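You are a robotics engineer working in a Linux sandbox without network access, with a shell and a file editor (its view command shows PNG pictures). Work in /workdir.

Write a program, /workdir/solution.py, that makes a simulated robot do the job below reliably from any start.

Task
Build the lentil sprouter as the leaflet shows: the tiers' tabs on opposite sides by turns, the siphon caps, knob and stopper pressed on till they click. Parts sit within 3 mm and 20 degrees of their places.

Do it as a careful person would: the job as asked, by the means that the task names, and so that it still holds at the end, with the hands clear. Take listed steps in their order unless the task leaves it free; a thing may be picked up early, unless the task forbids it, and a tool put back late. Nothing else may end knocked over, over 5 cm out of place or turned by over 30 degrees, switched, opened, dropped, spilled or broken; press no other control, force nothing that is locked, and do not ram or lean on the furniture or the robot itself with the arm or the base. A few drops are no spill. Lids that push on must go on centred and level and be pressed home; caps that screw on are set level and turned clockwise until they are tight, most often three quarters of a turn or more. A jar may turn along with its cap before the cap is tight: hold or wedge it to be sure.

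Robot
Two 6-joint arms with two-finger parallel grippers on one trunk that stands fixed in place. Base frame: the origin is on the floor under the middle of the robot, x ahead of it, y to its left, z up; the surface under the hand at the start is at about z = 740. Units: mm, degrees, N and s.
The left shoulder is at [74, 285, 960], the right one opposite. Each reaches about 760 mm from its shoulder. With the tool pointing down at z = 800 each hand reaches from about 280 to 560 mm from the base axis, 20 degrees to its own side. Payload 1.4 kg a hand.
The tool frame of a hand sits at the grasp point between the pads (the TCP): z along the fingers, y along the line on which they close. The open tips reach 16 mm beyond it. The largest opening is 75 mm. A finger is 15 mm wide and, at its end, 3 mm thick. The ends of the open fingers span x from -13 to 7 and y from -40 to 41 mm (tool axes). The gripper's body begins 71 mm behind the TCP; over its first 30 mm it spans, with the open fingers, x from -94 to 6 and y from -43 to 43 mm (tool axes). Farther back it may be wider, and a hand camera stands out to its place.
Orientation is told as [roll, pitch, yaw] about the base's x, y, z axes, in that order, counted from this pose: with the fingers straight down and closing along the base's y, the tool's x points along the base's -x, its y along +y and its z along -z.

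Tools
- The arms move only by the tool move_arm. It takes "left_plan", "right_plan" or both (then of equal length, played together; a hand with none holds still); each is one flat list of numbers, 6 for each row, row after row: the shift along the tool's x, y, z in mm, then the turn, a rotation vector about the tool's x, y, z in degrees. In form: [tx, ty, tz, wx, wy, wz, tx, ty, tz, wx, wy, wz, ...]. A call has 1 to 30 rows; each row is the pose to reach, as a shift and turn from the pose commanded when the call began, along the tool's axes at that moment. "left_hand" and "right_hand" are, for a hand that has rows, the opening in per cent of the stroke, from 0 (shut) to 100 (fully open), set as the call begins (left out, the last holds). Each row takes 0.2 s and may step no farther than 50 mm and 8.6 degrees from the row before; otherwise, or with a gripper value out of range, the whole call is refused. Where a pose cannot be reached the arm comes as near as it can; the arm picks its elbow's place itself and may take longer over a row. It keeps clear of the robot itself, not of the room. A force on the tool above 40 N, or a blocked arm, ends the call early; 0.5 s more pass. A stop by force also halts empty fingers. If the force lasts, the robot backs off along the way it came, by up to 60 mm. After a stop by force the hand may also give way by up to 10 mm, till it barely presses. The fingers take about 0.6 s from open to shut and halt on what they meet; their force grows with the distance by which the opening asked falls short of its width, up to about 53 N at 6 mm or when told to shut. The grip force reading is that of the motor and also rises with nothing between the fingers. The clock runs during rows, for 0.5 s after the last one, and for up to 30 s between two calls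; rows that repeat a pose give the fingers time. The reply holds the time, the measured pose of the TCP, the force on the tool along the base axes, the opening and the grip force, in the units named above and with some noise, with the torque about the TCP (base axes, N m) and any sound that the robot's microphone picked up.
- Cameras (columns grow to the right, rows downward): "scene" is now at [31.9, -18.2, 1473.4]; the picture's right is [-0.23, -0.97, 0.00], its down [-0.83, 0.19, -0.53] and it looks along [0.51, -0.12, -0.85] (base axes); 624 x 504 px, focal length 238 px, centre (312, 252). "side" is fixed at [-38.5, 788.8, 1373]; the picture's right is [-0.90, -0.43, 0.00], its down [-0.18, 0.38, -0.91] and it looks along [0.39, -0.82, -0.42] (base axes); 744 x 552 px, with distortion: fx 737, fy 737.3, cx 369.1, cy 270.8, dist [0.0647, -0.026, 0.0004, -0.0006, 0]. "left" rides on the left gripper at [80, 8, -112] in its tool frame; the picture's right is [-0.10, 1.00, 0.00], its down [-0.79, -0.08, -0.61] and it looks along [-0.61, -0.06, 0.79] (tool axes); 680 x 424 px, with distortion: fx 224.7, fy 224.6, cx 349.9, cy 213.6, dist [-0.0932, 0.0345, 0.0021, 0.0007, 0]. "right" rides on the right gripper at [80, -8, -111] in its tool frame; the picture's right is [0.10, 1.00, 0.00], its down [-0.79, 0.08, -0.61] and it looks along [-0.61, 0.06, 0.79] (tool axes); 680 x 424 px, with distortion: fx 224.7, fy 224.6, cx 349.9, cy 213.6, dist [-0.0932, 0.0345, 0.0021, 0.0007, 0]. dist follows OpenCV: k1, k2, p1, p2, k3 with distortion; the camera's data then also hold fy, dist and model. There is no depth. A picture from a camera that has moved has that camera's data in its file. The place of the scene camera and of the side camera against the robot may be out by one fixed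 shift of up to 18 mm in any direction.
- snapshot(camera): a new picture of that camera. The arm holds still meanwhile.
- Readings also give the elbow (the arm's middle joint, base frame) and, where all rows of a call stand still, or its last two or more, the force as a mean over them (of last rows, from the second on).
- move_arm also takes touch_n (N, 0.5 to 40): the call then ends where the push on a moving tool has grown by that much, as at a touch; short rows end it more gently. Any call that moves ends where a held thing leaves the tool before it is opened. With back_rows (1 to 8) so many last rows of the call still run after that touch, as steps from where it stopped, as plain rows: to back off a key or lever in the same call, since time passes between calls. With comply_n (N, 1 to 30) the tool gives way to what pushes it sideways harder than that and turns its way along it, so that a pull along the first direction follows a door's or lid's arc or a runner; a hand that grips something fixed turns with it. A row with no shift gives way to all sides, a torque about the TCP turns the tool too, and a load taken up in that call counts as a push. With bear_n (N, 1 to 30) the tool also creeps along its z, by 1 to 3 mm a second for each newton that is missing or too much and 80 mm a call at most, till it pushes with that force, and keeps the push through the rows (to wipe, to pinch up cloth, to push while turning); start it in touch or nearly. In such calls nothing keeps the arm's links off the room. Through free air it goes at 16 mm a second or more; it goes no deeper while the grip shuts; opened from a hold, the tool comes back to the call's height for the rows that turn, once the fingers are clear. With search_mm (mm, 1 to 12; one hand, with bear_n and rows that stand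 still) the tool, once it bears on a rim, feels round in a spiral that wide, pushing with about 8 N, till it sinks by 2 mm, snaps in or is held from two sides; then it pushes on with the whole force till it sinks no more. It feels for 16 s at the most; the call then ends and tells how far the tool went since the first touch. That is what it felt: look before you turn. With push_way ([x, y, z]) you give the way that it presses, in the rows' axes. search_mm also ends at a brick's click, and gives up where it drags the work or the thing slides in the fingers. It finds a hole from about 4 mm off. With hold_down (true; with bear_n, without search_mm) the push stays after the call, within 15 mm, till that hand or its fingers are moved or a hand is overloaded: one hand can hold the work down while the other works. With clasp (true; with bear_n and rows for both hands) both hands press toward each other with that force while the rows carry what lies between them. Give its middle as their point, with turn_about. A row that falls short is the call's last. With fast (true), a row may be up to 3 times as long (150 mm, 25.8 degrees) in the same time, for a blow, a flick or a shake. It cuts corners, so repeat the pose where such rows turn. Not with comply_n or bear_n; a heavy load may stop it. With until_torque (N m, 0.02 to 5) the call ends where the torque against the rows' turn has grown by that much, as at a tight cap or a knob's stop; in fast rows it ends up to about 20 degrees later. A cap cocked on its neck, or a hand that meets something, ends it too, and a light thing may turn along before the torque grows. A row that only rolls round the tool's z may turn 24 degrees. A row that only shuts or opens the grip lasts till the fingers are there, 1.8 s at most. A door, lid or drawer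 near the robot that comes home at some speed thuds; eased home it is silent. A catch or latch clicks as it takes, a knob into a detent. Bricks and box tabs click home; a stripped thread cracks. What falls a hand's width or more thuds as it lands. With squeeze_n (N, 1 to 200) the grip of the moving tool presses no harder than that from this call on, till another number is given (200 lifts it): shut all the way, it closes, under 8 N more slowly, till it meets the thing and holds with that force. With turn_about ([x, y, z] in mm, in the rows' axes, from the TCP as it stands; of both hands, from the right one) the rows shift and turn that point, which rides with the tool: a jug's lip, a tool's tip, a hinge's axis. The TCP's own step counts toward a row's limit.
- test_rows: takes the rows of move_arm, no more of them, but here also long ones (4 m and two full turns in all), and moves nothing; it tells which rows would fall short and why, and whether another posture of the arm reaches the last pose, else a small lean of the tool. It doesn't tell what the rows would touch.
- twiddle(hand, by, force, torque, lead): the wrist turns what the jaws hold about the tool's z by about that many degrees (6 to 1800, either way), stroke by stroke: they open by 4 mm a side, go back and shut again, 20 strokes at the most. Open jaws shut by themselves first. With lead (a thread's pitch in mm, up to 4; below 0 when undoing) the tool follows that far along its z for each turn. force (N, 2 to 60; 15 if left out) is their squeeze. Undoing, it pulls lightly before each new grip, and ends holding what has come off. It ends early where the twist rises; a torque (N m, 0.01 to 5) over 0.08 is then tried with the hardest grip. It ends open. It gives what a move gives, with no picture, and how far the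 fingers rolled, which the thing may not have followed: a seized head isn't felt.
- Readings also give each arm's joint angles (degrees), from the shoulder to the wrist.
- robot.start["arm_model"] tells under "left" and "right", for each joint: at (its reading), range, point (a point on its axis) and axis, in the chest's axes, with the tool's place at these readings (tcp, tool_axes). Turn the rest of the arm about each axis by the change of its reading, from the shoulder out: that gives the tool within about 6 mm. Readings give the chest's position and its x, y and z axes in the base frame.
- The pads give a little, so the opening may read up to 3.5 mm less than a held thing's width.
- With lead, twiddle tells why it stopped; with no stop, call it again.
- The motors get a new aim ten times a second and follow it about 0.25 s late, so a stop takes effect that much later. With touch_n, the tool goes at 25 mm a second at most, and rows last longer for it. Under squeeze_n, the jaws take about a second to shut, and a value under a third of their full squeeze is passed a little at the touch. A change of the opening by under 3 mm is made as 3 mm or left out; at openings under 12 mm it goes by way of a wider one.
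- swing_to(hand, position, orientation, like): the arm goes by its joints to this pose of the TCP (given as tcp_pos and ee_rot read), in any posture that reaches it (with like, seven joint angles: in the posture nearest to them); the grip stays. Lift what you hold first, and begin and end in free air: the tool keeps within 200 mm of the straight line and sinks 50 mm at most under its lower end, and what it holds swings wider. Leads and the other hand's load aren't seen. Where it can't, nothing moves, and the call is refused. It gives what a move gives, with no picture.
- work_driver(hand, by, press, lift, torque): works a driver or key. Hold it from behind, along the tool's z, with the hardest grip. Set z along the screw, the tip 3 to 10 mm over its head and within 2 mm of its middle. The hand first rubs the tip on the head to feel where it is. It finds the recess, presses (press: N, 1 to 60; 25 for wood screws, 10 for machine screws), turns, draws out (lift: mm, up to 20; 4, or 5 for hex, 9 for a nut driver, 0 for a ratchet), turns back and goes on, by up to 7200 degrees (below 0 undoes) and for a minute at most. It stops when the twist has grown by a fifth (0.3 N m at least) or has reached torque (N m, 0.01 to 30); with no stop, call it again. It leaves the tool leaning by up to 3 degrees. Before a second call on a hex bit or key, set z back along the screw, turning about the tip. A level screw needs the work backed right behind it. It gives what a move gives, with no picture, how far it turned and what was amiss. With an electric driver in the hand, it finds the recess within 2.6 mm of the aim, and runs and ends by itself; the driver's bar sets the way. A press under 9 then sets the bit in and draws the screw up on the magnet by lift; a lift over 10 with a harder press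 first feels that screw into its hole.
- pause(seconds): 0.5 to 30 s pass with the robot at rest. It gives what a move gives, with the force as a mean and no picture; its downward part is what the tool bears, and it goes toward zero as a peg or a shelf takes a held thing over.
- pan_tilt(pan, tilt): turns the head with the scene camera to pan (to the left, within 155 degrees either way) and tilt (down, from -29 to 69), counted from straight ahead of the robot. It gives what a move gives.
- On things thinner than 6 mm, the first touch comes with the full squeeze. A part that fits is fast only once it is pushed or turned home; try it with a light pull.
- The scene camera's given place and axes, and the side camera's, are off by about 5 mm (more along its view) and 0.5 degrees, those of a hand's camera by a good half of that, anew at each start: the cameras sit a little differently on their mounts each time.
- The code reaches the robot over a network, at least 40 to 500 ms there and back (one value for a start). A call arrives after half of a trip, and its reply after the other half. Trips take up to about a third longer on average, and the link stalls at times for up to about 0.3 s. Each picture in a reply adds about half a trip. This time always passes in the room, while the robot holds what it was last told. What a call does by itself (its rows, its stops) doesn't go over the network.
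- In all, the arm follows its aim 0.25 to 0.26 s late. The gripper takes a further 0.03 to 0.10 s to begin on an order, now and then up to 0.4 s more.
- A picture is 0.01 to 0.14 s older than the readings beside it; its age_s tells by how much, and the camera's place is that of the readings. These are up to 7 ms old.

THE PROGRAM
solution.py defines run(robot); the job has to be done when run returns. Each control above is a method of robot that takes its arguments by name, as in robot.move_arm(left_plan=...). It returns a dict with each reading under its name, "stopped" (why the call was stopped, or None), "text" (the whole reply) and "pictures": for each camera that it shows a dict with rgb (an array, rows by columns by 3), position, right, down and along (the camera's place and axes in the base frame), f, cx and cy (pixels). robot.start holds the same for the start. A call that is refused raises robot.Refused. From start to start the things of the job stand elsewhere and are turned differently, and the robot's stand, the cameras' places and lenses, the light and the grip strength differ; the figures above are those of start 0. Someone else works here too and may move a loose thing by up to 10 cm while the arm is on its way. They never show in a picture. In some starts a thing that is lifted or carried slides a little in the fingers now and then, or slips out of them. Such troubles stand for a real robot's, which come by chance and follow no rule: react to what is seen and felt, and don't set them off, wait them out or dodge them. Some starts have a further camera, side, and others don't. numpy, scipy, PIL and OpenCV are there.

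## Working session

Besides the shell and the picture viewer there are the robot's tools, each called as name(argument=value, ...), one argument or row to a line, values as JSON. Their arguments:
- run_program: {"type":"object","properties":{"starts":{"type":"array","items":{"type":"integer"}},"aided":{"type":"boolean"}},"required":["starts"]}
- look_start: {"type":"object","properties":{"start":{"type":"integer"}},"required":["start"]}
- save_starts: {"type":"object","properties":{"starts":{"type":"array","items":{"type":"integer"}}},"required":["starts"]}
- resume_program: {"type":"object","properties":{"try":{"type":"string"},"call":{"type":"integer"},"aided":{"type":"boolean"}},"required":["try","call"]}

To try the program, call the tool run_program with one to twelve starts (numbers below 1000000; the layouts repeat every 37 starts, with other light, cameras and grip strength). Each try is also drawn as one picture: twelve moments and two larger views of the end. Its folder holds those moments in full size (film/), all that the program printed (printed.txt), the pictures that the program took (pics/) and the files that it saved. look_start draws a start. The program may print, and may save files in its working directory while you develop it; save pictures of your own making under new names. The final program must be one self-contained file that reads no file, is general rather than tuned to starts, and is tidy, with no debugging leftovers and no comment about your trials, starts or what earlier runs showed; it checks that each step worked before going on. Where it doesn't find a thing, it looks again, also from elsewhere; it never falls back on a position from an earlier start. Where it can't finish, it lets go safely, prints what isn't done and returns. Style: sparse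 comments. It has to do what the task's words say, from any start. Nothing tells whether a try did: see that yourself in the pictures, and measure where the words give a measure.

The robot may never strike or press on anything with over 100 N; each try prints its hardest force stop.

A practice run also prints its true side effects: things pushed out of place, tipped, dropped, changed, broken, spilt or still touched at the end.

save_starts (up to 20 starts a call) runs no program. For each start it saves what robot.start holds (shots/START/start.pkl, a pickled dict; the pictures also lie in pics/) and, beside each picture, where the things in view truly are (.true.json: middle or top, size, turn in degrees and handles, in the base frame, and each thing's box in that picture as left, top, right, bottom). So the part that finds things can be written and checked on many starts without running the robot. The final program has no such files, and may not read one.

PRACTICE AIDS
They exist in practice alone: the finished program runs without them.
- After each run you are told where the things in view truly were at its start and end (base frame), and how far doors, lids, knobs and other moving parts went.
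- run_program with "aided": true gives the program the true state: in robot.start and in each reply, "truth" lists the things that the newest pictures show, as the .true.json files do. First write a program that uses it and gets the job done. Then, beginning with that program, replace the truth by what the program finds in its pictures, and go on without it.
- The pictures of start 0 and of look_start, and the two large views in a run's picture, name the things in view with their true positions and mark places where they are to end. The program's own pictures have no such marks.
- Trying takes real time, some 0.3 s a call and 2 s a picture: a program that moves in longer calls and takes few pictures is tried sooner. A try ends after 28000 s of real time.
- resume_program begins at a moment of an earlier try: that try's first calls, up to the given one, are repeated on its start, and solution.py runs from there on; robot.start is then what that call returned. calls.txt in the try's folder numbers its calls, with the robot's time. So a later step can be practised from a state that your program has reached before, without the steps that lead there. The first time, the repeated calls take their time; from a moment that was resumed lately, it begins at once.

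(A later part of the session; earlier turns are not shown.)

View /workdir/dev/tmp.png

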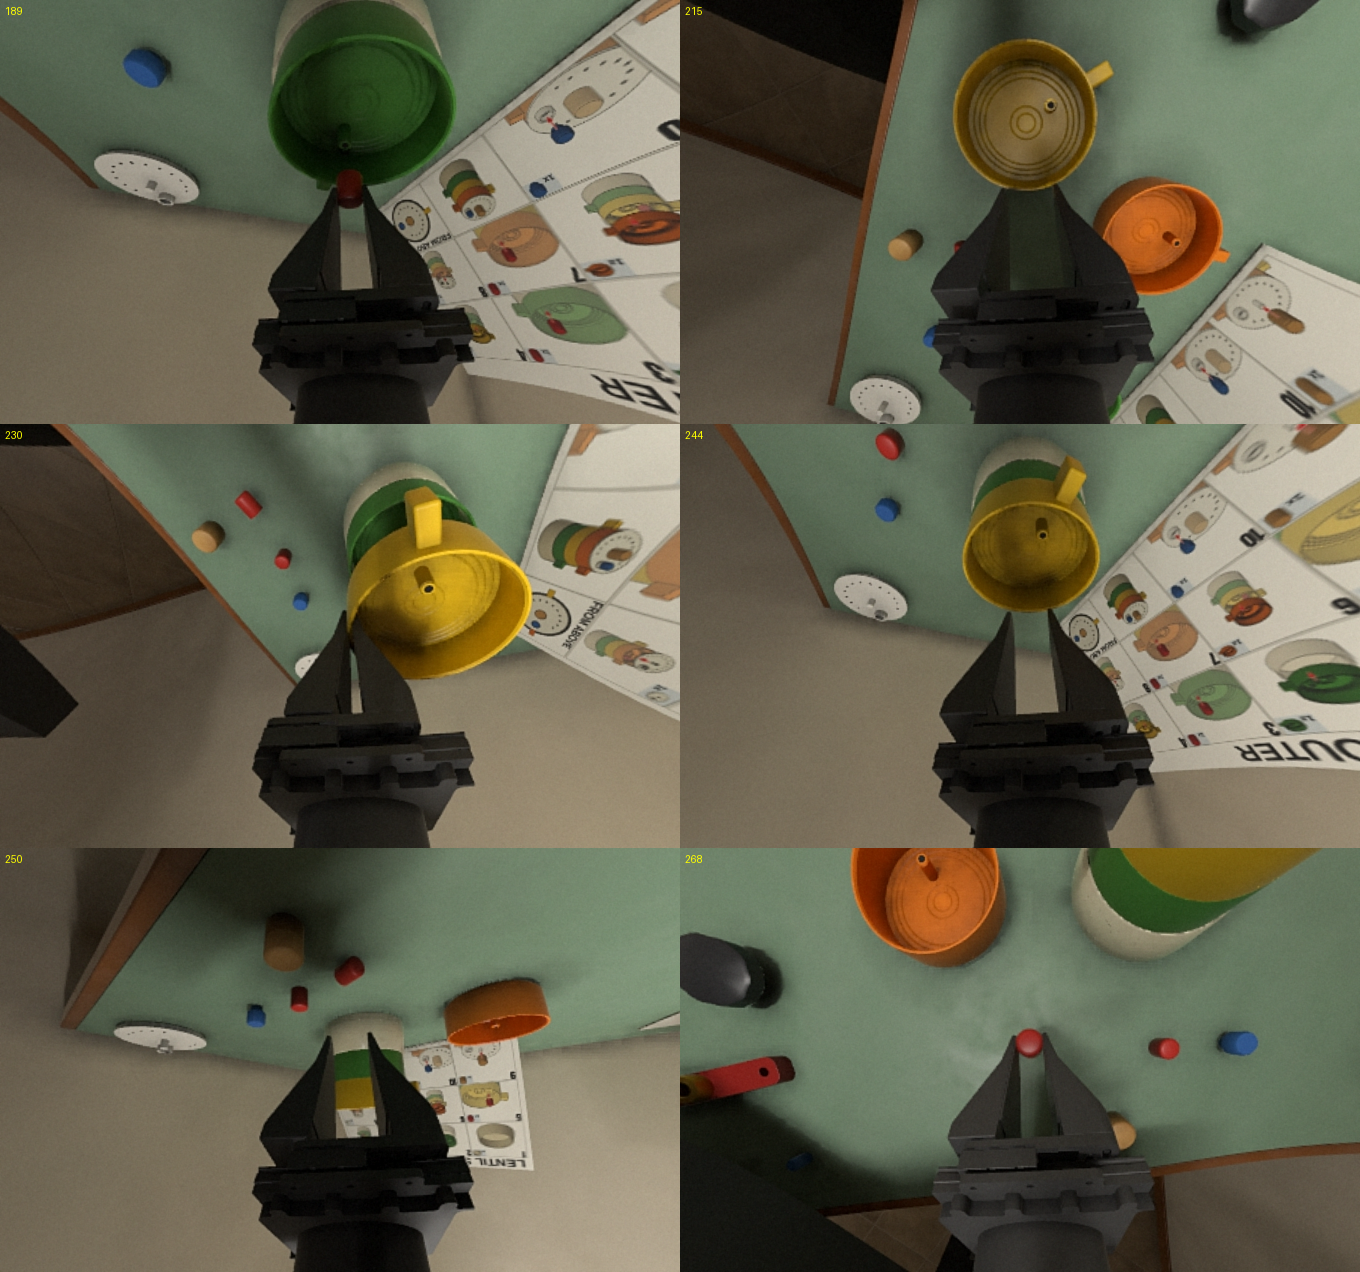

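run_program(
  starts=[206,209,210,211,212,213,214,215,216,217,218,221],
  aided=false,
)

```text
start 206: the program ran to its end; ended at 731 s after 464 calls; force stops 0; side effects: none; picture: runs/053_start206/film.png
truly, at the start (base frame, mm): sprouter catch bowl middle [576.0, -261.0, 765.0], turned -106.0 degrees; green sprouting tier middle [611.0, -431.0, 761.0], turned -9.0 degrees; yellow sprouting tier middle [430.0, -61.0, 761.0], turned 72.0 degrees; orange sprouting tier middle [661.0, -8.0, 761.0], turned -134.0 degrees; sprouter lid middle [400.0, -403.0, 752.0], turned 143.0 degrees; siphon cap middle [518.0, -126.0, 749.0], turned 179.0 degrees; siphon cap middle [468.0, -230.0, 751.0], turned -99.0 degrees; siphon cap middle [451.0, -310.0, 749.0], turned -147.0 degrees; wooden lid knob middle [367.0, -180.0, 754.0], turned 149.0 degrees; filler stopper middle [356.0, -230.0, 752.0], turned -43.0 degrees; wing nut middle [380.0, 343.0, 750.0], turned -119.0 degrees; wing nut middle [381.0, 258.0, 750.0], turned -59.0 degrees; stuffing nozzle middle [410.0, 443.0, 751.0], turned -89.0 degrees; stuffer crosshead middle [472.0, 179.0, 751.0], turned -85.0 degrees; vent cap middle [378.0, 117.0, 748.0], turned -89.0 degrees; stuffer stand middle [570.0, 370.0, 824.0], turned -89.0 degrees
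truly, at the end (base frame, mm): sprouter catch bowl middle [576.0, -261.0, 765.0], turned -106.0 degrees; green sprouting tier middle [576.0, -272.0, 805.0], turned -90.0 degrees; yellow sprouting tier middle [576.0, -253.0, 841.0], turned 91.0 degrees; orange sprouting tier middle [576.0, -273.0, 877.0], turned -87.0 degrees; sprouter lid middle [576.0, -264.0, 904.0], turned -89.0 degrees; siphon cap middle [575.0, -239.0, 841.0], turned 15.0 degrees; siphon cap middle [577.0, -287.0, 877.0], turned -126.0 degrees; siphon cap middle [576.0, -286.0, 805.0], turned -8.0 degrees; wooden lid knob middle [576.0, -264.0, 916.0], turned 152.0 degrees; filler stopper middle [576.0, -299.0, 915.0], turned 59.0 degrees; wing nut middle [380.0, 343.0, 750.0], turned -119.0 degrees; stuffing nozzle middle [410.0, 443.0, 751.0], turned -89.0 degrees; wing nut middle [381.0, 258.0, 750.0], turned -59.0 degrees; piston seal middle [472.0, 569.0, 745.0], turned -89.0 degrees
Trouble: the knob is not where it was.
The sprouter is built.

start 209: the program ran to its end; ended at 650 s after 403 calls; force stops 0; side effects: none; picture: runs/053_start209/film.png
truly, at the start (base frame, mm): sprouter catch bowl middle [508.0, -189.0, 765.0], turned -89.0 degrees; green sprouting tier middle [540.0, -360.0, 761.0], turned -9.0 degrees; yellow sprouting tier middle [354.0, 61.0, 761.0], turned -124.0 degrees; orange sprouting tier middle [524.0, -2.0, 761.0], turned 27.0 degrees; sprouter lid middle [340.0, -382.0, 752.0], turned 137.0 degrees; siphon cap middle [424.0, -74.0, 749.0], turned 136.0 degrees; siphon cap middle [370.0, -155.0, 751.0], turned -113.0 degrees; siphon cap middle [427.0, -289.0, 749.0], turned 99.0 degrees; wooden lid knob middle [328.0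, -206.0, 754.0], turned -33.0 degrees; filler stopper middle [273.0, -320.0, 752.0], turned 156.0 degrees; vent cap middle [307.0, 188.0, 748.0], turned -89.0 degrees; hand wheel middle [497.0, 186.0, 752.0], turned -89.0 degrees; stuffer crosshead middle [402.0, 250.0, 751.0], turned -85.0 degrees; wing nut middle [310.0, 328.0, 750.0], turned -59.0 degrees
truly, at the end (base frame, mm): sprouter catch bowl middle [508.0, -189.0, 765.0], turned -89.0 degrees; green sprouting tier middle [508.0, -200.0, 805.0], turned -89.0 degrees; yellow sprouting tier middle [508.0, -181.0, 841.0], turned 91.0 degrees; orange sprouting tier middle [508.0, -201.0, 877.0], turned -88.0 degrees; sprouter lid middle [507.0, -190.0, 904.0], turned -88.0 degrees; siphon cap middle [508.0, -167.0, 841.0], turned -119.0 degrees; siphon cap middle [508.0, -215.0, 877.0], turned 29.0 degrees; siphon cap middle [508.0, -214.0, 805.0], turned 10.0 degrees; wooden lid knob middle [507.0, -190.0, 916.0], turned 90.0 degrees; filler stopper middle [508.0, -225.0, 915.0], turned -51.0 degrees; wing nut middle [309.0, 413.0, 750.0], turned -119.0 degrees; stuffing nozzle middle [339.0, 514.0, 751.0], turned -89.0 degrees; wing nut middle [310.0, 328.0, 750.0], turned -59.0 degrees; piston seal middle [401.0, 640.0, 745.0], turned -89.0 degrees; vent cap middle [307.0, 188.0, 748.0], turned -89.0 degrees; stuffer crosshead middle [402.0, 250.0, 751.0], turned -85.0 degrees
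The sprouter is built.

start 210: the program ran to its end; ended at 800 s after 395 calls; force stops 0; side effects: none; picture: runs/053_start210/film.png
truly, at the start (base frame, mm): sprouter catch bowl middle [500.0, -234.0, 765.0], turned -115.0 degrees; green sprouting tier middle [468.0, -442.0, 761.0], turned -126.0 degrees; yellow sprouting tier middle [327.0, 32.0, 761.0], turned 49.0 degrees; orange sprouting tier middle [468.0, -29.0, 761.0], turned 56.0 degrees; sprouter lid middle [294.0, -392.0, 752.0], turned -138.0 degrees; siphon cap middle [370.0, -158.0, 749.0], turned -167.0 degrees; siphon cap middle [341.0, -224.0, 751.0], turned -88.0 degrees; siphon cap middle [393.0, -287.0, 749.0], turned -39.0 degrees; wooden lid knob middle [262.0, -239.0, 754.0], turned 126.0 degrees; filler stopper middle [310.0, -191.0, 752.0], turned -125.0 degrees; vent cap middle [272.0, 153.0, 748.0], turned -89.0 degrees; hand wheel middle [462.0, 151.0, 752.0], turned -89.0 degrees; stuffer crosshead middle [366.0, 214.0, 751.0], turned -85.0 degrees; wing nut middle [275.0, 293.0, 750.0], turned -59.0 degrees; stuffer piston middle [506.0, 246.0, 822.0], turned -149.0 degrees
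truly, at the end (base frame, mm): sprouter catch bowl middle [500.0, -234.0, 765.0], turned -115.0 degrees; green sprouting tier middle [500.0, -244.0, 805.0], turned -87.0 degrees; yellow sprouting tier middle [499.0, -224.0, 841.0], turned 92.0 degrees; orange sprouting tier middle [499.0, -245.0, 877.0], turned -87.0 degrees; sprouter lid middle [499.0, -234.0, 904.0], turned -87.0 degrees; siphon cap middle [498.0, -210.0, 841.0], turned -122.0 degrees; siphon cap middle [500.0, -259.0, 877.0], turned 65.0 degrees; siphon cap middle [500.0, -258.0, 805.0], turned 64.0 degrees; wooden lid knob middle [499.0, -234.0, 916.0], turned 105.0 degrees; filler stopper middle [501.0, -269.0, 915.0], turned -2.0 degrees; wing nut middle [274.0, 378.0, 750.0], turned -119.0 degrees; stuffing nozzle middle [303.0, 478.0, 751.0], turned -89.0 degrees; wing nut middle [275.0, 293.0, 750.0], turned -59.0 degrees; piston seal middle [365.0, 604.0, 745.0], turned -89.0 degrees; stuffer stand middle [464.0, 406.0, 824.0], turned -89.0 degrees; vent cap middle [272.0, 153.0, 748.0], turned -89.0 degrees
The sprouter is built.

start 211: the program ran to its end; ended at 902 s after 548 calls; force stops 0; side effects: none; picture: runs/053_start211/film.png
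truly, at the start (base frame, mm): sprouter catch bowl middle [543.0, 176.0, 765.0], turned -44.0 degrees; green sprouting tier middle [687.0, 77.0, 761.0], turned 36.0 degrees; yellow sprouting tier middle [256.0, 244.0, 761.0], turned 137.0 degrees; orange sprouting tier middle [454.0, 314.0, 761.0], turned 83.0 degrees; sprouter lid middle [578.0, -61.0, 752.0], turned -24.0 degrees; siphon cap middle [390.0, 155.0, 749.0], turned 140.0 degrees; siphon cap middle [426.0, 212.0, 749.0], turned 102.0 degrees; siphon cap middle [533.0, 57.0, 749.0], turned -146.0 degrees; wooden lid knob middle [417.0, 32.0, 754.0], turned -51.0 degrees; filler stopper middle [472.0, 6.0, 752.0], turned -80.0 degrees; hand wheel middle [270.0, 433.0, 752.0], turned -44.0 degrees; stuffer crosshead middle [157.0, 410.0, 751.0], turned -40.0 degrees; stuffer piston middle [234.0, 532.0, 822.0], turned -104.0 degrees; leaflet middle [716.0, 354.0, 873.0], turned -44.0 degrees
truly, at the end (base frame, mm): sprouter catch bowl middle [543.0, 176.0, 765.0], turned -44.0 degrees; green sprouting tier middle [549.0, 168.0, 805.0], turned -49.0 degrees; yellow sprouting tier middle [536.0, 182.0, 841.0], turned 130.0 degrees; orange sprouting tier middle [548.0, 166.0, 877.0], turned -54.0 degrees; sprouter lid middle [543.0, 175.0, 904.0], turned -54.0 degrees; siphon cap middle [527.0, 193.0, 841.0], turned 177.0 degrees; siphon cap middle [559.0, 157.0, 805.0], turned -51.0 degrees; siphon cap middle [556.0, 155.0, 877.0], turned -14.0 degrees; wooden lid knob middle [543.0, 175.0, 916.0], turned 35.0 degrees; filler stopper middle [564.0, 147.0, 915.0], turned -35.0 degrees; stuffer crosshead middle [157.0, 410.0, 751.0], turned -40.0 degrees; hand wheel middle [270.0, 433.0, 752.0],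 turned -44.0 degrees; stuffer piston middle [234.0, 532.0, 822.0], turned -104.0 degrees
Trouble: something is in the way of the siphon cap.
The sprouter is built.

start 212: the program ran to its end; ended at 607 s after 388 calls; force stops 0; side effects: none; picture: runs/053_start212/film.png
truly, at the start (base frame, mm): sprouter catch bowl middle [579.0, -259.0, 765.0], turned -89.0 degrees; green sprouting tier middle [611.0, -431.0, 761.0], turned -9.0 degrees; yellow sprouting tier middle [464.0, -33.0, 761.0], turned 37.0 degrees; orange sprouting tier middle [635.0, -49.0, 761.0], turned 31.0 degrees; sprouter lid middle [425.0, -483.0, 752.0], turned -38.0 degrees; siphon cap middle [415.0, -192.0, 751.0], turned -103.0 degrees; siphon cap middle [429.0, -285.0, 751.0], turned -115.0 degrees; siphon cap middle [476.0, -392.0, 749.0], turned 161.0 degrees; wooden lid knob middle [342.0, -137.0, 754.0], turned 170.0 degrees; filler stopper middle [349.0, -289.0, 752.0], turned -159.0 degrees; vent cap middle [378.0, 118.0, 748.0], turned -89.0 degrees; stuffer crosshead middle [472.0, 179.0, 751.0], turned -85.0 degrees; wing nut middle [381.0, 258.0, 750.0], turned -59.0 degrees; hand wheel middle [568.0, 115.0, 752.0], turned -89.0 degrees
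truly, at the end (base frame, mm): sprouter catch bowl middle [512.0, -166.0, 765.0], turned -87.0 degrees; green sprouting tier middle [512.0, -175.0, 805.0], turned -90.0 degrees; yellow sprouting tier middle [512.0, -154.0, 841.0], turned 89.0 degrees; orange sprouting tier middle [512.0, -174.0, 877.0], turned -91.0 degrees; sprouter lid middle [512.0, -164.0, 904.0], turned -90.0 degrees; siphon cap middle [512.0, -189.0, 805.0], turned -175.0 degrees; siphon cap middle [513.0, -140.0, 841.0], turned 43.0 degrees; siphon cap middle [512.0, -188.0, 877.0], turned -74.0 degrees; wooden lid knob middle [512.0, -164.0, 916.0], turned -79.0 degrees; filler stopper middle [512.0, -199.0, 915.0], turned -11.0 degrees; wing nut middle [380.0, 343.0, 750.0], turned -119.0 degrees; stuffing nozzle middle [410.0, 443.0, 751.0], turned -89.0 degrees; wing nut middle [381.0, 258.0, 750.0], turned -59.0 degrees; piston seal middle [471.0, 569.0, 745.0], turned -89.0 degrees
The sprouter is built.

start 213: the program ran to its end; ended at 655 s after 401 calls; force stops 0; side effects: none; picture: runs/053_start213/film.png
truly, at the start (base frame, mm): sprouter catch bowl middle [508.0, -118.0, 765.0], turned -89.0 degrees; green sprouting tier middle [540.0, -290.0, 761.0], turned -9.0 degrees; yellow sprouting tier middle [382.0, 132.0, 761.0], turned 40.0 degrees; orange sprouting tier middle [536.0, 68.0, 761.0], turned 18.0 degrees; sprouter lid middle [333.0, -366.0, 752.0], turned 171.0 degrees; siphon cap middle [447.0, -5.0, 751.0], turned -111.0 degrees; siphon cap middle [381.0, -162.0, 751.0], turned -70.0 degrees; siphon cap middle [411.0, -224.0, 749.0], turned -152.0 degrees; wooden lid knob middle [310.0, -162.0, 754.0], turned 175.0 degrees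; filler stopper middle [352.0, -234.0, 752.0], turned 55.0 degrees; wing nut middle [310.0, 399.0, 750.0], turned -59.0 degrees; wing nut middle [309.0, 484.0, 750.0], turned -119.0 degrees; stuffer crosshead middle [402.0, 320.0, 751.0], turned -85.0 degrees; vent cap middle [307.0, 259.0, 748.0], turned -89.0 degrees; stuffing nozzle middle [339.0, 584.0, 751.0], turned -89.0 degrees; stuffer piston middle [541.0, 352.0, 822.0], turned -149.0 degrees
truly, at the end (base frame, mm): sprouter catch bowl middle [508.0, -118.0, 765.0], turned -89.0 degrees; green sprouting tier middle [509.0, -129.0, 805.0], turned -89.0 degrees; yellow sprouting tier middle [510.0, -109.0, 841.0], turned 90.0 degrees; orange sprouting tier middle [509.0, -129.0, 877.0], turned -91.0 degrees; sprouter lid middle [508.0, -118.0, 904.0], turned -91.0 degrees; siphon cap middle [509.0, -95.0, 841.0], turned -60.0 degrees; siphon cap middle [509.0, -143.0, 877.0], turned 49.0 degrees; siphon cap middle [510.0, -143.0, 805.0], turned -23.0 degrees; wooden lid knob middle [508.0, -118.0, 916.0], turned -67.0 degrees; filler stopper middle [507.0, -153.0, 915.0], turned -157.0 degrees; wing nut middle [309.0, 484.0, 750.0], turned -119.0 degrees; wing nut middle [310.0, 399.0, 750.0], turned -59.0 degrees; stuffing nozzle middle [339.0, 584.0, 751.0], turned -89.0 degrees; vent cap middle [307.0, 259.0, 748.0], turned -89.0 degrees; stuffer crosshead middle [402.0, 320.0, 751.0], turned -85.0 degrees; stuffer stand middle [500.0, 512.0, 824.0], turned -89.0 degrees
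The sprouter is built.

start 214: the program ran to its end; ended at 664 s after 411 calls; force stops 0; side effects: none; picture: runs/053_start214/film.png
truly, at the start (base frame, mm): sprouter catch bowl middle [507.0, -263.0, 765.0], turned -112.0 degrees; green sprouting tier middle [540.0, -431.0, 761.0], turned -9.0 degrees; yellow sprouting tier middle [379.0, -12.0, 761.0], turned -144.0 degrees; orange sprouting tier middle [535.0, -88.0, 761.0], turned 11.0 degrees; sprouter lid middle [360.0, -513.0, 752.0], turned -32.0 degrees; siphon cap middle [359.0, -143.0, 749.0], turned -128.0 degrees; siphon cap middle [371.0, -302.0, 749.0], turned 70.0 degrees; siphon cap middle [449.0, -356.0, 749.0], turned 71.0 degrees; wooden lid knob middle [299.0, -120.0, 754.0], turned -76.0 degrees; filler stopper middle [317.0, -406.0, 752.0], turned -108.0 degrees; wing nut middle [309.0, 343.0, 750.0], turned -119.0 degrees; stuffing nozzle middle [339.0, 443.0, 751.0], turned -89.0 degrees; wing nut middle [310.0, 258.0, 750.0], turned -59.0 degrees; stuffer stand middle [500.0, 370.0, 824.0], turned -89.0 degrees; stuffer crosshead middle [402.0, 179.0, 751.0], turned -85.0 degrees; stuffer piston middle [541.0, 211.0, 822.0], turned -149.0 degrees
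truly, at the end (base frame, mm): sprouter catch bowl middle [507.0, -263.0, 765.0], turned -112.0 degrees; green sprouting tier middle [507.0, -274.0, 805.0], turned -89.0 degrees; yellow sprouting tier middle [506.0, -255.0, 841.0], turned 93.0 degrees; orange sprouting tier middle [508.0, -275.0, 877.0], turned -85.0 degrees; sprouter lid middle [507.0, -264.0, 904.0], turned -86.0 degrees; siphon cap middle [509.0, -289.0, 877.0], turned -14.0 degrees; siphon cap middle [505.0, -241.0, 841.0], turned -85.0 degrees; siphon cap middle [508.0, -288.0, 805.0], turned -59.0 degrees; wooden lid knob middle [507.0, -264.0, 916.0], turned 38.0 degrees; filler stopper middle [510.0, -298.0, 915.0], turned 66.0 degrees; stuffing nozzle middle [339.0, 443.0, 751.0], turned -89.0 degrees; wing nut middle [309.0, 343.0, 750.0], turned -119.0 degrees; wing nut middle [310.0, 258.0, 750.0], turned -59.0 degrees; piston seal middle [401.0, 569.0, 745.0], turned -89.0 degrees
The sprouter is built.

start 215: the program ran to its end; ended at 691 s after 397 calls; force stops 0; side effects: none; picture: runs/053_start215/film.png
truly, at the start (base frame, mm): sprouter catch bowl middle [508.0, -118.0, 765.0], turned -89.0 degrees; green sprouting tier middle [540.0, -290.0, 761.0], turned -9.0 degrees; yellow sprouting tier middle [353.0, 117.0, 761.0], turned 82.0 degrees; orange sprouting tier middle [526.0, 65.0, 761.0], turned 33.0 degrees; sprouter lid middle [372.0, -372.0, 752.0], turned -19.0 degrees; siphon cap middle [430.0, -11.0, 749.0], turned -70.0 degrees; siphon cap middle [409.0, -215.0, 751.0], turned -91.0 degrees; siphon cap middle [346.0, -203.0, 751.0], turned -87.0 degrees; wooden lid knob middle [357.0, -55.0, 754.0], turned -125.0 degrees;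 filler stopper middle [332.0, -151.0, 752.0], turned 170.0 degrees; vent cap middle [307.0, 259.0, 748.0], turned -89.0 degrees; stuffer crosshead middle [402.0, 320.0, 751.0], turned -85.0 degrees; hand wheel middle [497.0, 257.0, 752.0], turned -89.0 degrees; wing nut middle [310.0, 399.0, 750.0], turned -59.0 degrees; stuffer piston middle [541.0, 352.0, 822.0], turned -149.0 degrees
truly, at the end (base frame, mm): sprouter catch bowl middle [508.0, -118.0, 765.0], turned -89.0 degrees; green sprouting tier middle [508.0, -128.0, 805.0], turned -89.0 degrees; yellow sprouting tier middle [507.0, -108.0, 841.0], turned 91.0 degrees; orange sprouting tier middle [507.0, -128.0, 877.0], turned -87.0 degrees; sprouter lid middle [506.0, -118.0, 904.0], turned -89.0 degrees; siphon cap middle [508.0, -142.0, 805.0], turned 99.0 degrees; siphon cap middle [507.0, -94.0, 841.0], turned 60.0 degrees; siphon cap middle [508.0, -142.0, 877.0], turned -15.0 degrees; wooden lid knob middle [506.0, -118.0, 916.0], turned -24.0 degrees; filler stopper middle [507.0, -153.0, 915.0], turned -77.0 degrees; wing nut middle [309.0, 484.0, 750.0], turned -119.0 degrees; wing nut middle [310.0, 399.0, 750.0], turned -59.0 degrees; stuffing nozzle middle [339.0, 584.0, 751.0], turned -89.0 degrees; vent cap middle [307.0, 259.0, 748.0], turned -89.0 degrees; stuffer crosshead middle [402.0, 320.0, 751.0], turned -85.0 degrees; stuffer stand middle [500.0, 512.0, 824.0], turned -89.0 degrees
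The sprouter is built.

start 216: the program ran to its end; ended at 694 s after 414 calls; force stops 0; side effects: none; picture: runs/053_start216/film.png
truly, at the start (base frame, mm): sprouter catch bowl middle [579.0, -189.0, 765.0], turned -89.0 degrees; green sprouting tier middle [611.0, -360.0, 761.0], turned -9.0 degrees; yellow sprouting tier middle [420.0, 13.0, 761.0], turned 72.0 degrees; orange sprouting tier middle [606.0, -17.0, 761.0], turned 11.0 degrees; sprouter lid middle [435.0, -407.0, 752.0], turned -129.0 degrees; siphon cap middle [507.0, -92.0, 749.0], turned 124.0 degrees; siphon cap middle [432.0, -174.0, 751.0], turned -93.0 degrees; siphon cap middle [375.0, -160.0, 749.0], turned -7.0 degrees; wooden lid knob middle [419.0, -259.0, 754.0], turned -42.0 degrees; filler stopper middle [395.0, -204.0, 752.0], turned -118.0 degrees; wing nut middle [380.0, 413.0, 750.0], turned -119.0 degrees; wing nut middle [381.0, 328.0, 750.0], turned -59.0 degrees; stuffing nozzle middle [410.0, 514.0, 751.0], turned -89.0 degrees; vent cap middle [378.0, 188.0, 748.0], turned -89.0 degrees; stuffer crosshead middle [472.0, 250.0, 751.0], turned -85.0 degrees; stuffer stand middle [570.0, 441.0, 824.0], turned -89.0 degrees
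truly, at the end (base frame, mm): sprouter catch bowl middle [513.0, -244.0, 765.0], turned -88.0 degrees; green sprouting tier middle [514.0, -254.0, 805.0], turned -89.0 degrees; yellow sprouting tier middle [514.0, -235.0, 841.0], turned 91.0 degrees; orange sprouting tier middle [513.0, -255.0, 877.0], turned -89.0 degrees; sprouter lid middle [513.0, -244.0, 904.0], turned -90.0 degrees; siphon cap middle [513.0, -221.0, 841.0], turned -51.0 degrees; siphon cap middle [514.0, -268.0, 805.0], turned -102.0 degrees; siphon cap middle [514.0, -269.0, 877.0], turned 58.0 degrees; wooden lid knob middle [513.0, -244.0, 916.0], turned 18.0 degrees; filler stopper middle [513.0, -279.0, 915.0], turned -159.0 degrees; wing nut middle [380.0, 413.0, 750.0], turned -119.0 degrees; wing nut middle [381.0, 328.0, 750.0], turned -59.0 degrees; stuffing nozzle middle [410.0, 514.0, 751.0], turned -89.0 degrees; vent cap middle [378.0, 188.0, 748.0], turned -89.0 degrees
The sprouter is built.

start 217: the program ran to its end; ended at 699 s after 404 calls; force stops 0; side effects: none; picture: runs/053_start217/film.png
truly, at the start (base frame, mm): sprouter catch bowl middle [508.0, -118.0, 765.0], turned -89.0 degrees; green sprouting tier middle [561.0, -355.0, 761.0], turned 141.0 degrees; yellow sprouting tier middle [366.0, 122.0, 761.0], turned 36.0 degrees; orange sprouting tier middle [535.0, 54.0, 761.0], turned 11.0 degrees; sprouter lid middle [336.0, -306.0, 752.0], turned 62.0 degrees; siphon cap middle [352.0, -18.0, 751.0], turned -94.0 degrees; siphon cap middle [344.0, -83.0, 749.0], turned 107.0 degrees; siphon cap middle [326.0, -155.0, 749.0], turned -139.0 degrees; wooden lid knob middle [285.0, -107.0, 754.0], turned -26.0 degrees; filler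 stopper middle [277.0, -229.0, 752.0], turned -43.0 degrees; vent cap middle [307.0, 259.0, 748.0], turned -89.0 degrees; stuffer crosshead middle [402.0, 320.0, 751.0], turned -85.0 degrees; hand wheel middle [497.0, 257.0, 752.0], turned -89.0 degrees; wing nut middle [310.0, 399.0, 750.0], turned -59.0 degrees; stuffer piston middle [541.0, 352.0, 822.0], turned -149.0 degrees
truly, at the end (base frame, mm): sprouter catch bowl middle [508.0, -118.0, 765.0], turned -89.0 degrees; green sprouting tier middle [509.0, -129.0, 805.0], turned -87.0 degrees; yellow sprouting tier middle [508.0, -110.0, 841.0], turned 94.0 degrees; orange sprouting tier middle [510.0, -130.0, 877.0], turned -83.0 degrees; sprouter lid middle [509.0, -119.0, 904.0], turned -85.0 degrees; siphon cap middle [511.0, -144.0, 877.0], turned -40.0 degrees; siphon cap middle [510.0, -143.0, 805.0], turned 64.0 degrees; siphon cap middle [507.0, -96.0, 841.0], turned -62.0 degrees; wooden lid knob middle [509.0, -119.0, 916.0], turned -41.0 degrees; filler stopper middle [512.0, -154.0, 915.0], turned 63.0 degrees; wing nut middle [309.0, 484.0, 750.0], turned -119.0 degrees; wing nut middle [310.0, 399.0, 750.0], turned -59.0 degrees; stuffing nozzle middle [339.0, 584.0, 751.0], turned -89.0 degrees; vent cap middle [307.0, 259.0, 748.0], turned -89.0 degrees; stuffer crosshead middle [402.0, 320.0, 751.0], turned -85.0 degrees; stuffer stand middle [500.0, 512.0, 824.0], turned -89.0 degrees
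The sprouter is built.

start 218: the program ran to its end; ended at 584 s after 375 calls; force stops 0; side effects: none; picture: runs/053_start218/film.png
truly, at the start (base frame, mm): sprouter catch bowl middle [508.0, -189.0, 765.0], turned -89.0 degrees; green sprouting tier middle [543.0, -364.0, 761.0], turned -17.0 degrees; yellow sprouting tier middle [355.0, 49.0, 761.0], turned 38.0 degrees; orange sprouting tier middle [546.0, 47.0, 761.0], turned 41.0 degrees; sprouter lid middle [356.0, -406.0, 752.0], turned 36.0 degrees; siphon cap middle [413.0, -78.0, 751.0], turned -93.0 degrees; siphon cap middle [372.0, -183.0, 751.0], turned -81.0 degrees; siphon cap middle [409.0, -259.0, 749.0], turned -43.0 degrees; wooden lid knob middle [300.0, -160.0, 754.0], turned 127.0 degrees; filler stopper middle [351.0, -252.0, 752.0], turned 117.0 degrees; wing nut middle [310.0, 328.0, 750.0], turned -59.0 degrees; wing nut middle [309.0, 413.0, 750.0], turned -119.0 degrees; stuffing nozzle middle [339.0, 514.0, 751.0], turned -89.0 degrees; stuffer crosshead middle [402.0, 250.0, 751.0], turned -85.0 degrees; vent cap middle [307.0, 188.0, 748.0], turned -89.0 degrees; stuffer stand middle [500.0, 441.0, 824.0], turned -89.0 degrees
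truly, at the end (base frame, mm): sprouter catch bowl middle [508.0, -189.0, 765.0], turned -89.0 degrees; green sprouting tier middle [508.0, -198.0, 805.0], turned -91.0 degrees; yellow sprouting tier middle [508.0, -179.0, 841.0], turned 89.0 degrees; orange sprouting tier middle [508.0, -199.0, 877.0], turned -86.0 degrees; sprouter lid middle [508.0, -189.0, 904.0], turned -86.0 degrees; siphon cap middle [509.0, -213.0, 877.0], turned -51.0 degrees; siphon cap middle [508.0, -165.0, 841.0], turned -52.0 degrees; siphon cap middle [508.0, -212.0, 805.0], turned 99.0 degrees; wooden lid knob middle [508.0, -189.0, 916.0], turned -110.0 degrees; filler stopper middle [511.0, -224.0, 915.0], turned -112.0 degrees; wing nut middle [309.0, 413.0, 750.0], turned -119.0 degrees; stuffing nozzle middle [339.0, 514.0, 751.0], turned -89.0 degrees; wing nut middle [310.0, 328.0, 750.0], turned -59.0 degrees; piston seal middle [401.0, 640.0, 745.0], turned -89.0 degrees; vent cap middle [307.0, 188.0, 748.0], turned -89.0 degrees; stuffer crosshead middle [402.0, 250.0, 751.0], turned -85.0 degrees
The sprouter is built.

start 221: the program ran to its end; ended at 698 s after 420 calls; force stops 0; side effects: none; picture: runs/053_start221/film.png
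truly, at the start (base frame, mm): sprouter catch bowl middle [538.0, 161.0, 765.0], turned -20.0 degrees; green sprouting tier middle [687.0, 77.0, 761.0], turned 36.0 degrees; yellow sprouting tier middle [279.0, 231.0, 761.0], turned 107.0 degrees; orange sprouting tier middle [444.0, 313.0, 761.0], turned 72.0 degrees; sprouter lid middle [577.0, -61.0, 752.0], turned -20.0 degrees; siphon cap middle [411.0, 170.0, 749.0], turned 8.0 degrees; siphon cap middle [423.0, 50.0, 749.0], turned 73.0 degrees; siphon cap middle [559.0, 38.0, 749.0], turned -68.0 degrees; wooden lid knob middle [366.0, 71.0, 754.0], turned 167.0 degrees; filler stopper middle [497.0, 48.0, 752.0], turned 112.0 degrees; hand wheel middle [270.0, 433.0, 752.0], turned -44.0 degrees; stuffer crosshead middle [157.0, 410.0, 751.0], turned -40.0 degrees; stuffer piston middle [234.0, 532.0, 822.0], turned -104.0 degrees
truly, at the end (base frame, mm): sprouter catch bowl middle [538.0, 161.0, 765.0], turned -19.0 degrees; green sprouting tier middle [547.0, 154.0, 805.0], turned -40.0 degrees; yellow sprouting tier middle [532.0, 168.0, 841.0], turned 138.0 degrees; orange sprouting tier middle [545.0, 155.0, 877.0], turned -43.0 degrees; sprouter lid middle [538.0, 162.0, 904.0], turned -43.0 degrees; siphon cap middle [521.0, 177.0, 841.0], turned -34.0 degrees; siphon cap middle [556.0, 145.0, 877.0], turned 167.0 degrees; siphon cap middle [558.0, 145.0, 805.0], turned -175.0 degrees; wooden lid knob middle [538.0, 162.0, 916.0], turned -86.0 degrees; filler stopper middle [564.0, 139.0, 915.0], turned 129.0 degrees; hand wheel middle [270.0, 433.0, 752.0], turned -44.0 degrees; stuffer crosshead middle [157.0, 410.0, 751.0], turned -40.0 degrees; stuffer piston middle [234.0, 532.0, 822.0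], turned -104.0 degrees
The sprouter is built.
```

```bash
cd /workdir/dev && cat > meas.py <<'E'
# rows: start | bowl x y | green, yellow, orange, lid: x y yaw | caps (green, yellow, orange) x y | knob x y | stopper x y
import sys, numpy as np
h=lambda a: np.array([np.cos(np.radians(a)),np.sin(np.radians(a))]); n=np.linalg.norm; w=lambda a:(a+180)%360-180
for line in sys.stdin:
    v=np.array(line.split(),float)
    if not len(v): continue
    bowl=v[1:3]; big=v[3:15].reshape(4,3); small=v[15:].reshape(5,2)
    axes=[bowl]+[b[:2]-(10*h(b[2]) if k<3 else 0) for k,b in enumerate(big)]
    step=max(n(a-b) for a,b in zip(axes,axes[1:])); off=max(n(a-bowl) for a in axes)
    yaw=max(abs(w(big[1,2]-big[0,2]-180)),abs(w(big[2,2]-big[1,2]-180)),abs(w(big[3,2]-big[2,2])))
    seats=[axes[k+1]+24*h(big[k,2]) for k in range(3)]+[axes[4],axes[4]+35*h(big[3,2])]
    print('%d: from part beneath %.1f mm, turn %.0f deg, small parts %.1f mm, from bowl axis %.1f mm'%(v[0],step,yaw,max(n(s-p) for s,p in zip(seats,small)),off))
E
python meas.py <<'E'
206 576 -261 576 -272 -90 576 -253 91 576 -273 -87 576 -264 -89 576 -286 575 -239 577 -287 576 -264 576 -299
209 508 -189 508 -200 -89 508 -181 91 508 -201 -88 507 -190 -88 508 -214 508 -167 508 -215 507 -190 508 -225
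210 500 -234 500 -244 -87 499 -224 92 499 -245 -87 499 -234 -87 500 -258 498 -210 500 -259 499 -234 501 -269
211 543 176 549 168 -49 536 182 130 548 166 -54 543 175 -54 559 157 527 193 556 155 543 175 564 147
212 512 -166 512 -175 -90 512 -154 89 512 -174 -91 512 -164 -90 512 -189 513 -140 512 -188 512 -164 512 -199
213 508 -118 509 -129 -89 510 -109 90 509 -129 -91 508 -118 -91 510 -143 509 -95 509 -143 508 -118 507 -153
214 507 -263 507 -274 -89 506 -255 93 508 -275 -85 507 -264 -86 508 -288 505 -241 509 -289 507 -264 510 -298
215 508 -118 508 -128 -89 507 -108 91 507 -128 -87 506 -118 -89 508 -142 507 -94 508 -142 506 -118 507 -153
216 513 -244 514 -254 -89 514 -235 91 513 -255 -89 513 -244 -90 514 -268 513 -221 514 -269 513 -244 513 -279
217 508 -118 509 -129 -87 508 -110 94 510 -130 -83 509 -119 -85 510 -143 507 -96 511 -144 509 -119 512 -154
218 508 -189 508 -198 -91 508 -179 89 508 -199 -86 508 -189 -86 508 -212 508 -165 509 -213 508 -189 511 -224
221 538 161 547 154 -40 532 168 138 545 155 -43 538 162 -43 558 145 521 177 556 145 538 162 564 139
E
```

```text
206: from part beneath 1.1 mm, turn 2 deg, small parts 0.8 mm, from bowl axis 3.0 mm
209: from part beneath 1.2 mm, turn 1 deg, small parts 0.5 mm, from bowl axis 2.0 mm
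210: from part beneath 1.3 mm, turn 1 deg, small parts 0.7 mm, from bowl axis 1.8 mm
211: from part beneath 1.3 mm, turn 4 deg, small parts 0.9 mm, from bowl axis 2.1 mm
212: from part beneath 1.0 mm, turn 1 deg, small parts 0.8 mm, from bowl axis 2.0 mm
213: from part beneath 1.5 mm, turn 1 deg, small parts 1.0 mm, from bowl axis 2.2 mm
214: from part beneath 1.0 mm, turn 2 deg, small parts 1.1 mm, from bowl axis 2.0 mm
215: from part beneath 0.7 mm, turn 2 deg, small parts 0.4 mm, from bowl axis 2.0 mm
216: from part beneath 1.3 mm, turn 1 deg, small parts 0.8 mm, from bowl axis 1.5 mm
217: from part beneath 1.1 mm, turn 3 deg, small parts 0.7 mm, from bowl axis 2.2 mm
218: from part beneath 1.1 mm, turn 5 deg, small parts 0.6 mm, from bowl axis 1.0 mm
221: from part beneath 1.8 mm, turn 2 deg, small parts 1.0 mm, from bowl axis 1.5 mm
```

View /workdir/runs/053_start211/film.png

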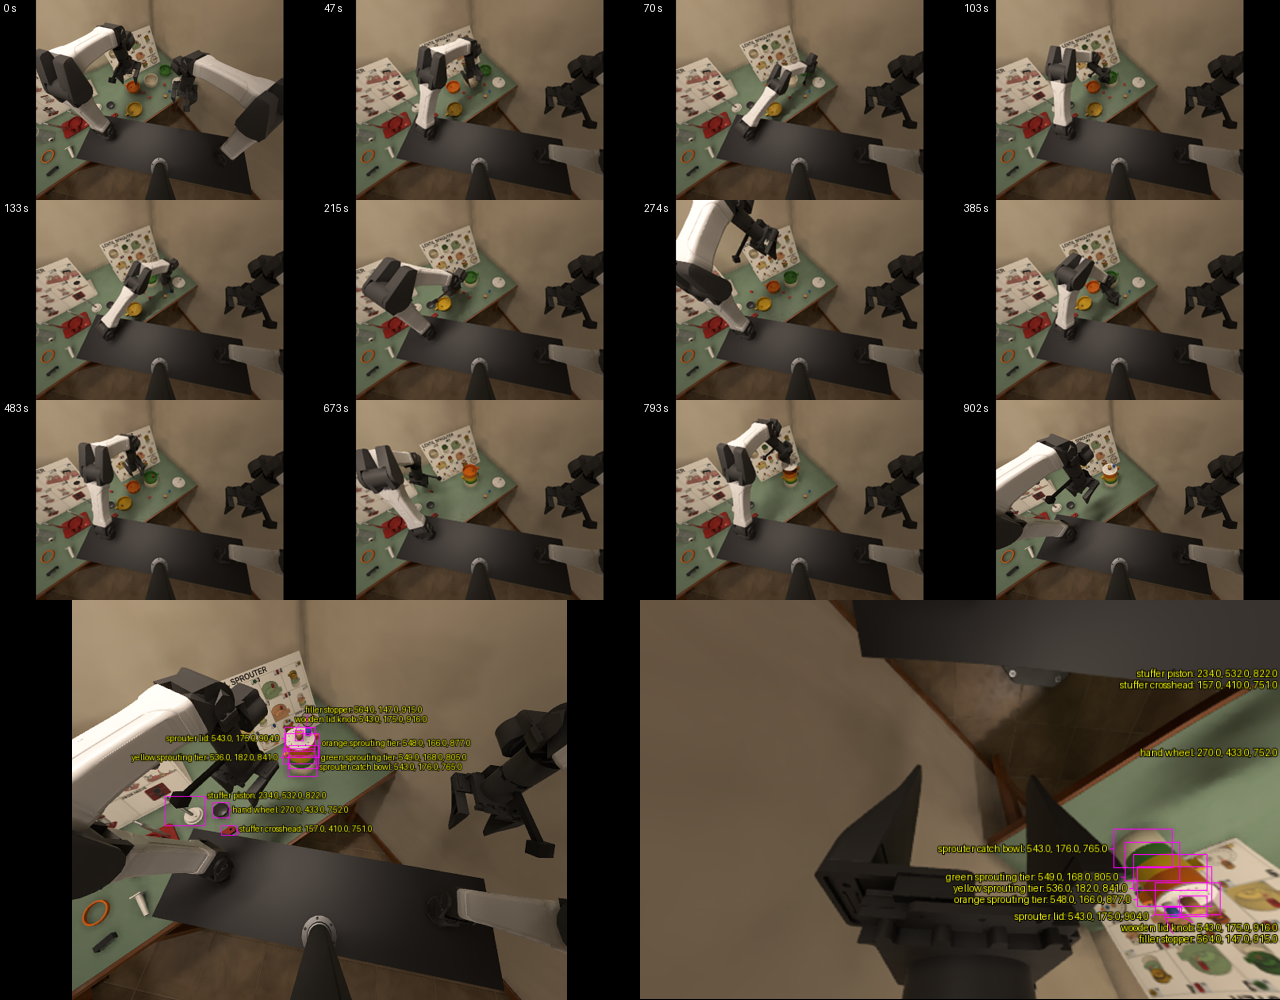

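```bash
cd /workdir && cmp solution.py dev/final_v3.py && awk 'length>120' solution.py | wc -l; cd dev; python unused.py; cd ..; grep -n "#" solution.py | grep -v -- "-----" | cut -c1-150; grep -n -E "print\(|^import|^from" solution.py; python - <<'E'
import ast
t=ast.parse(open('/workdir/solution.py').read())
for f in ast.walk(t):
    if isinstance(f,ast.FunctionDef):
        st={n.id for n in ast.walk(f) if isinstance(n,ast.Name) and isinstance(n.ctx,ast.Store)}|{a.arg for a in f.args.args}
        ld={n.id for n in ast.walk(f) if isinstance(n,ast.Name) and isinstance(n.ctx,ast.Load)}
        if st-ld-{'_','self'}: print('unused in',f.name,st-ld-{'_','self'})
E
```

```text
0
attrs set()
def run
undefined set()
108:# The limits also keep clear of a straight elbow and of a wrist whose axes line up.
309:        # Blur and shading move whole stretches of an edge together, which limits what many points can tell.
363:# Sections of a finger: z, x of its back edge (the front edge is at 7), thickness.
365:# Joint offsets; shift and turn of the arm's base; shift and turn of the camera about the TCP.
367:# Newton millimetres for each degree by which a joint trails its command.
369:# How much the camera's pose may differ from the model in any one picture.
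371:# How far the fingertips' outline seems shifted when the camera sits as it should.
554:        # Under load the joints read deeper than the tool is, so it may take more than one step to ease off.
676:# Rings are (radius, z). A hold is the top of what the fingers take, how deep they reach, and its width.
677:# A hole is (x, z, radius) in the part's axes, whose x points to the tab or the filler neck.
687:# How deep a tier or the lid nests in what is under it.
841:        # Spires are heights carved with a margin, which spares thin rods.
923:# Middles and half sizes of the plate that carries the arms and of the arms' own feet.
925:# Where to look first: share of the way from right to left, depth on the table, swing and lean of the hand.
1066:            # The table's wooden edge has the knob's colour.
1303:        # Seen from the side, the pipe's flank is as dark as its hole.
1337:        # Caps and the knob have a bore in the foot, which is darker than its rim.
1409:            # The flat pads have to lie evenly on the curved wall.
1609:            # Only the ends are of use: the flanks lie against the fingers or mirror what is below.
1708:# Push fits: where the foot of the part enters (x, z on what takes it), and how far it then sinks.
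1818:            # The shallowest poke tells how high the rim truly is.
1832:        # After a push the middle is less sure, and the soft wrist drags nothing along until it is lifted.
1857:        # Where the wrist can't turn far enough, the part is set on at another turn and taken again.
1869:                # A part that is let go comes to rest about a millimetre farther from the wrist.
1914:        # A leaning finger touches with its front corner.
6:from functools import partial
8:import cv2
9:import numpy as np
10:from scipy import ndimage
11:from scipy.spatial.transform import Rotation
1958:            print(f'Trouble: {trouble}.')
1983:            print('The hand could not be drawn back.')
1985:            print(f'Not sure: {doubt}.')
1986:        print(f"Not done: {', '.join(self.to_do())}." if self.to_do() else 'The sprouter is built.')
```

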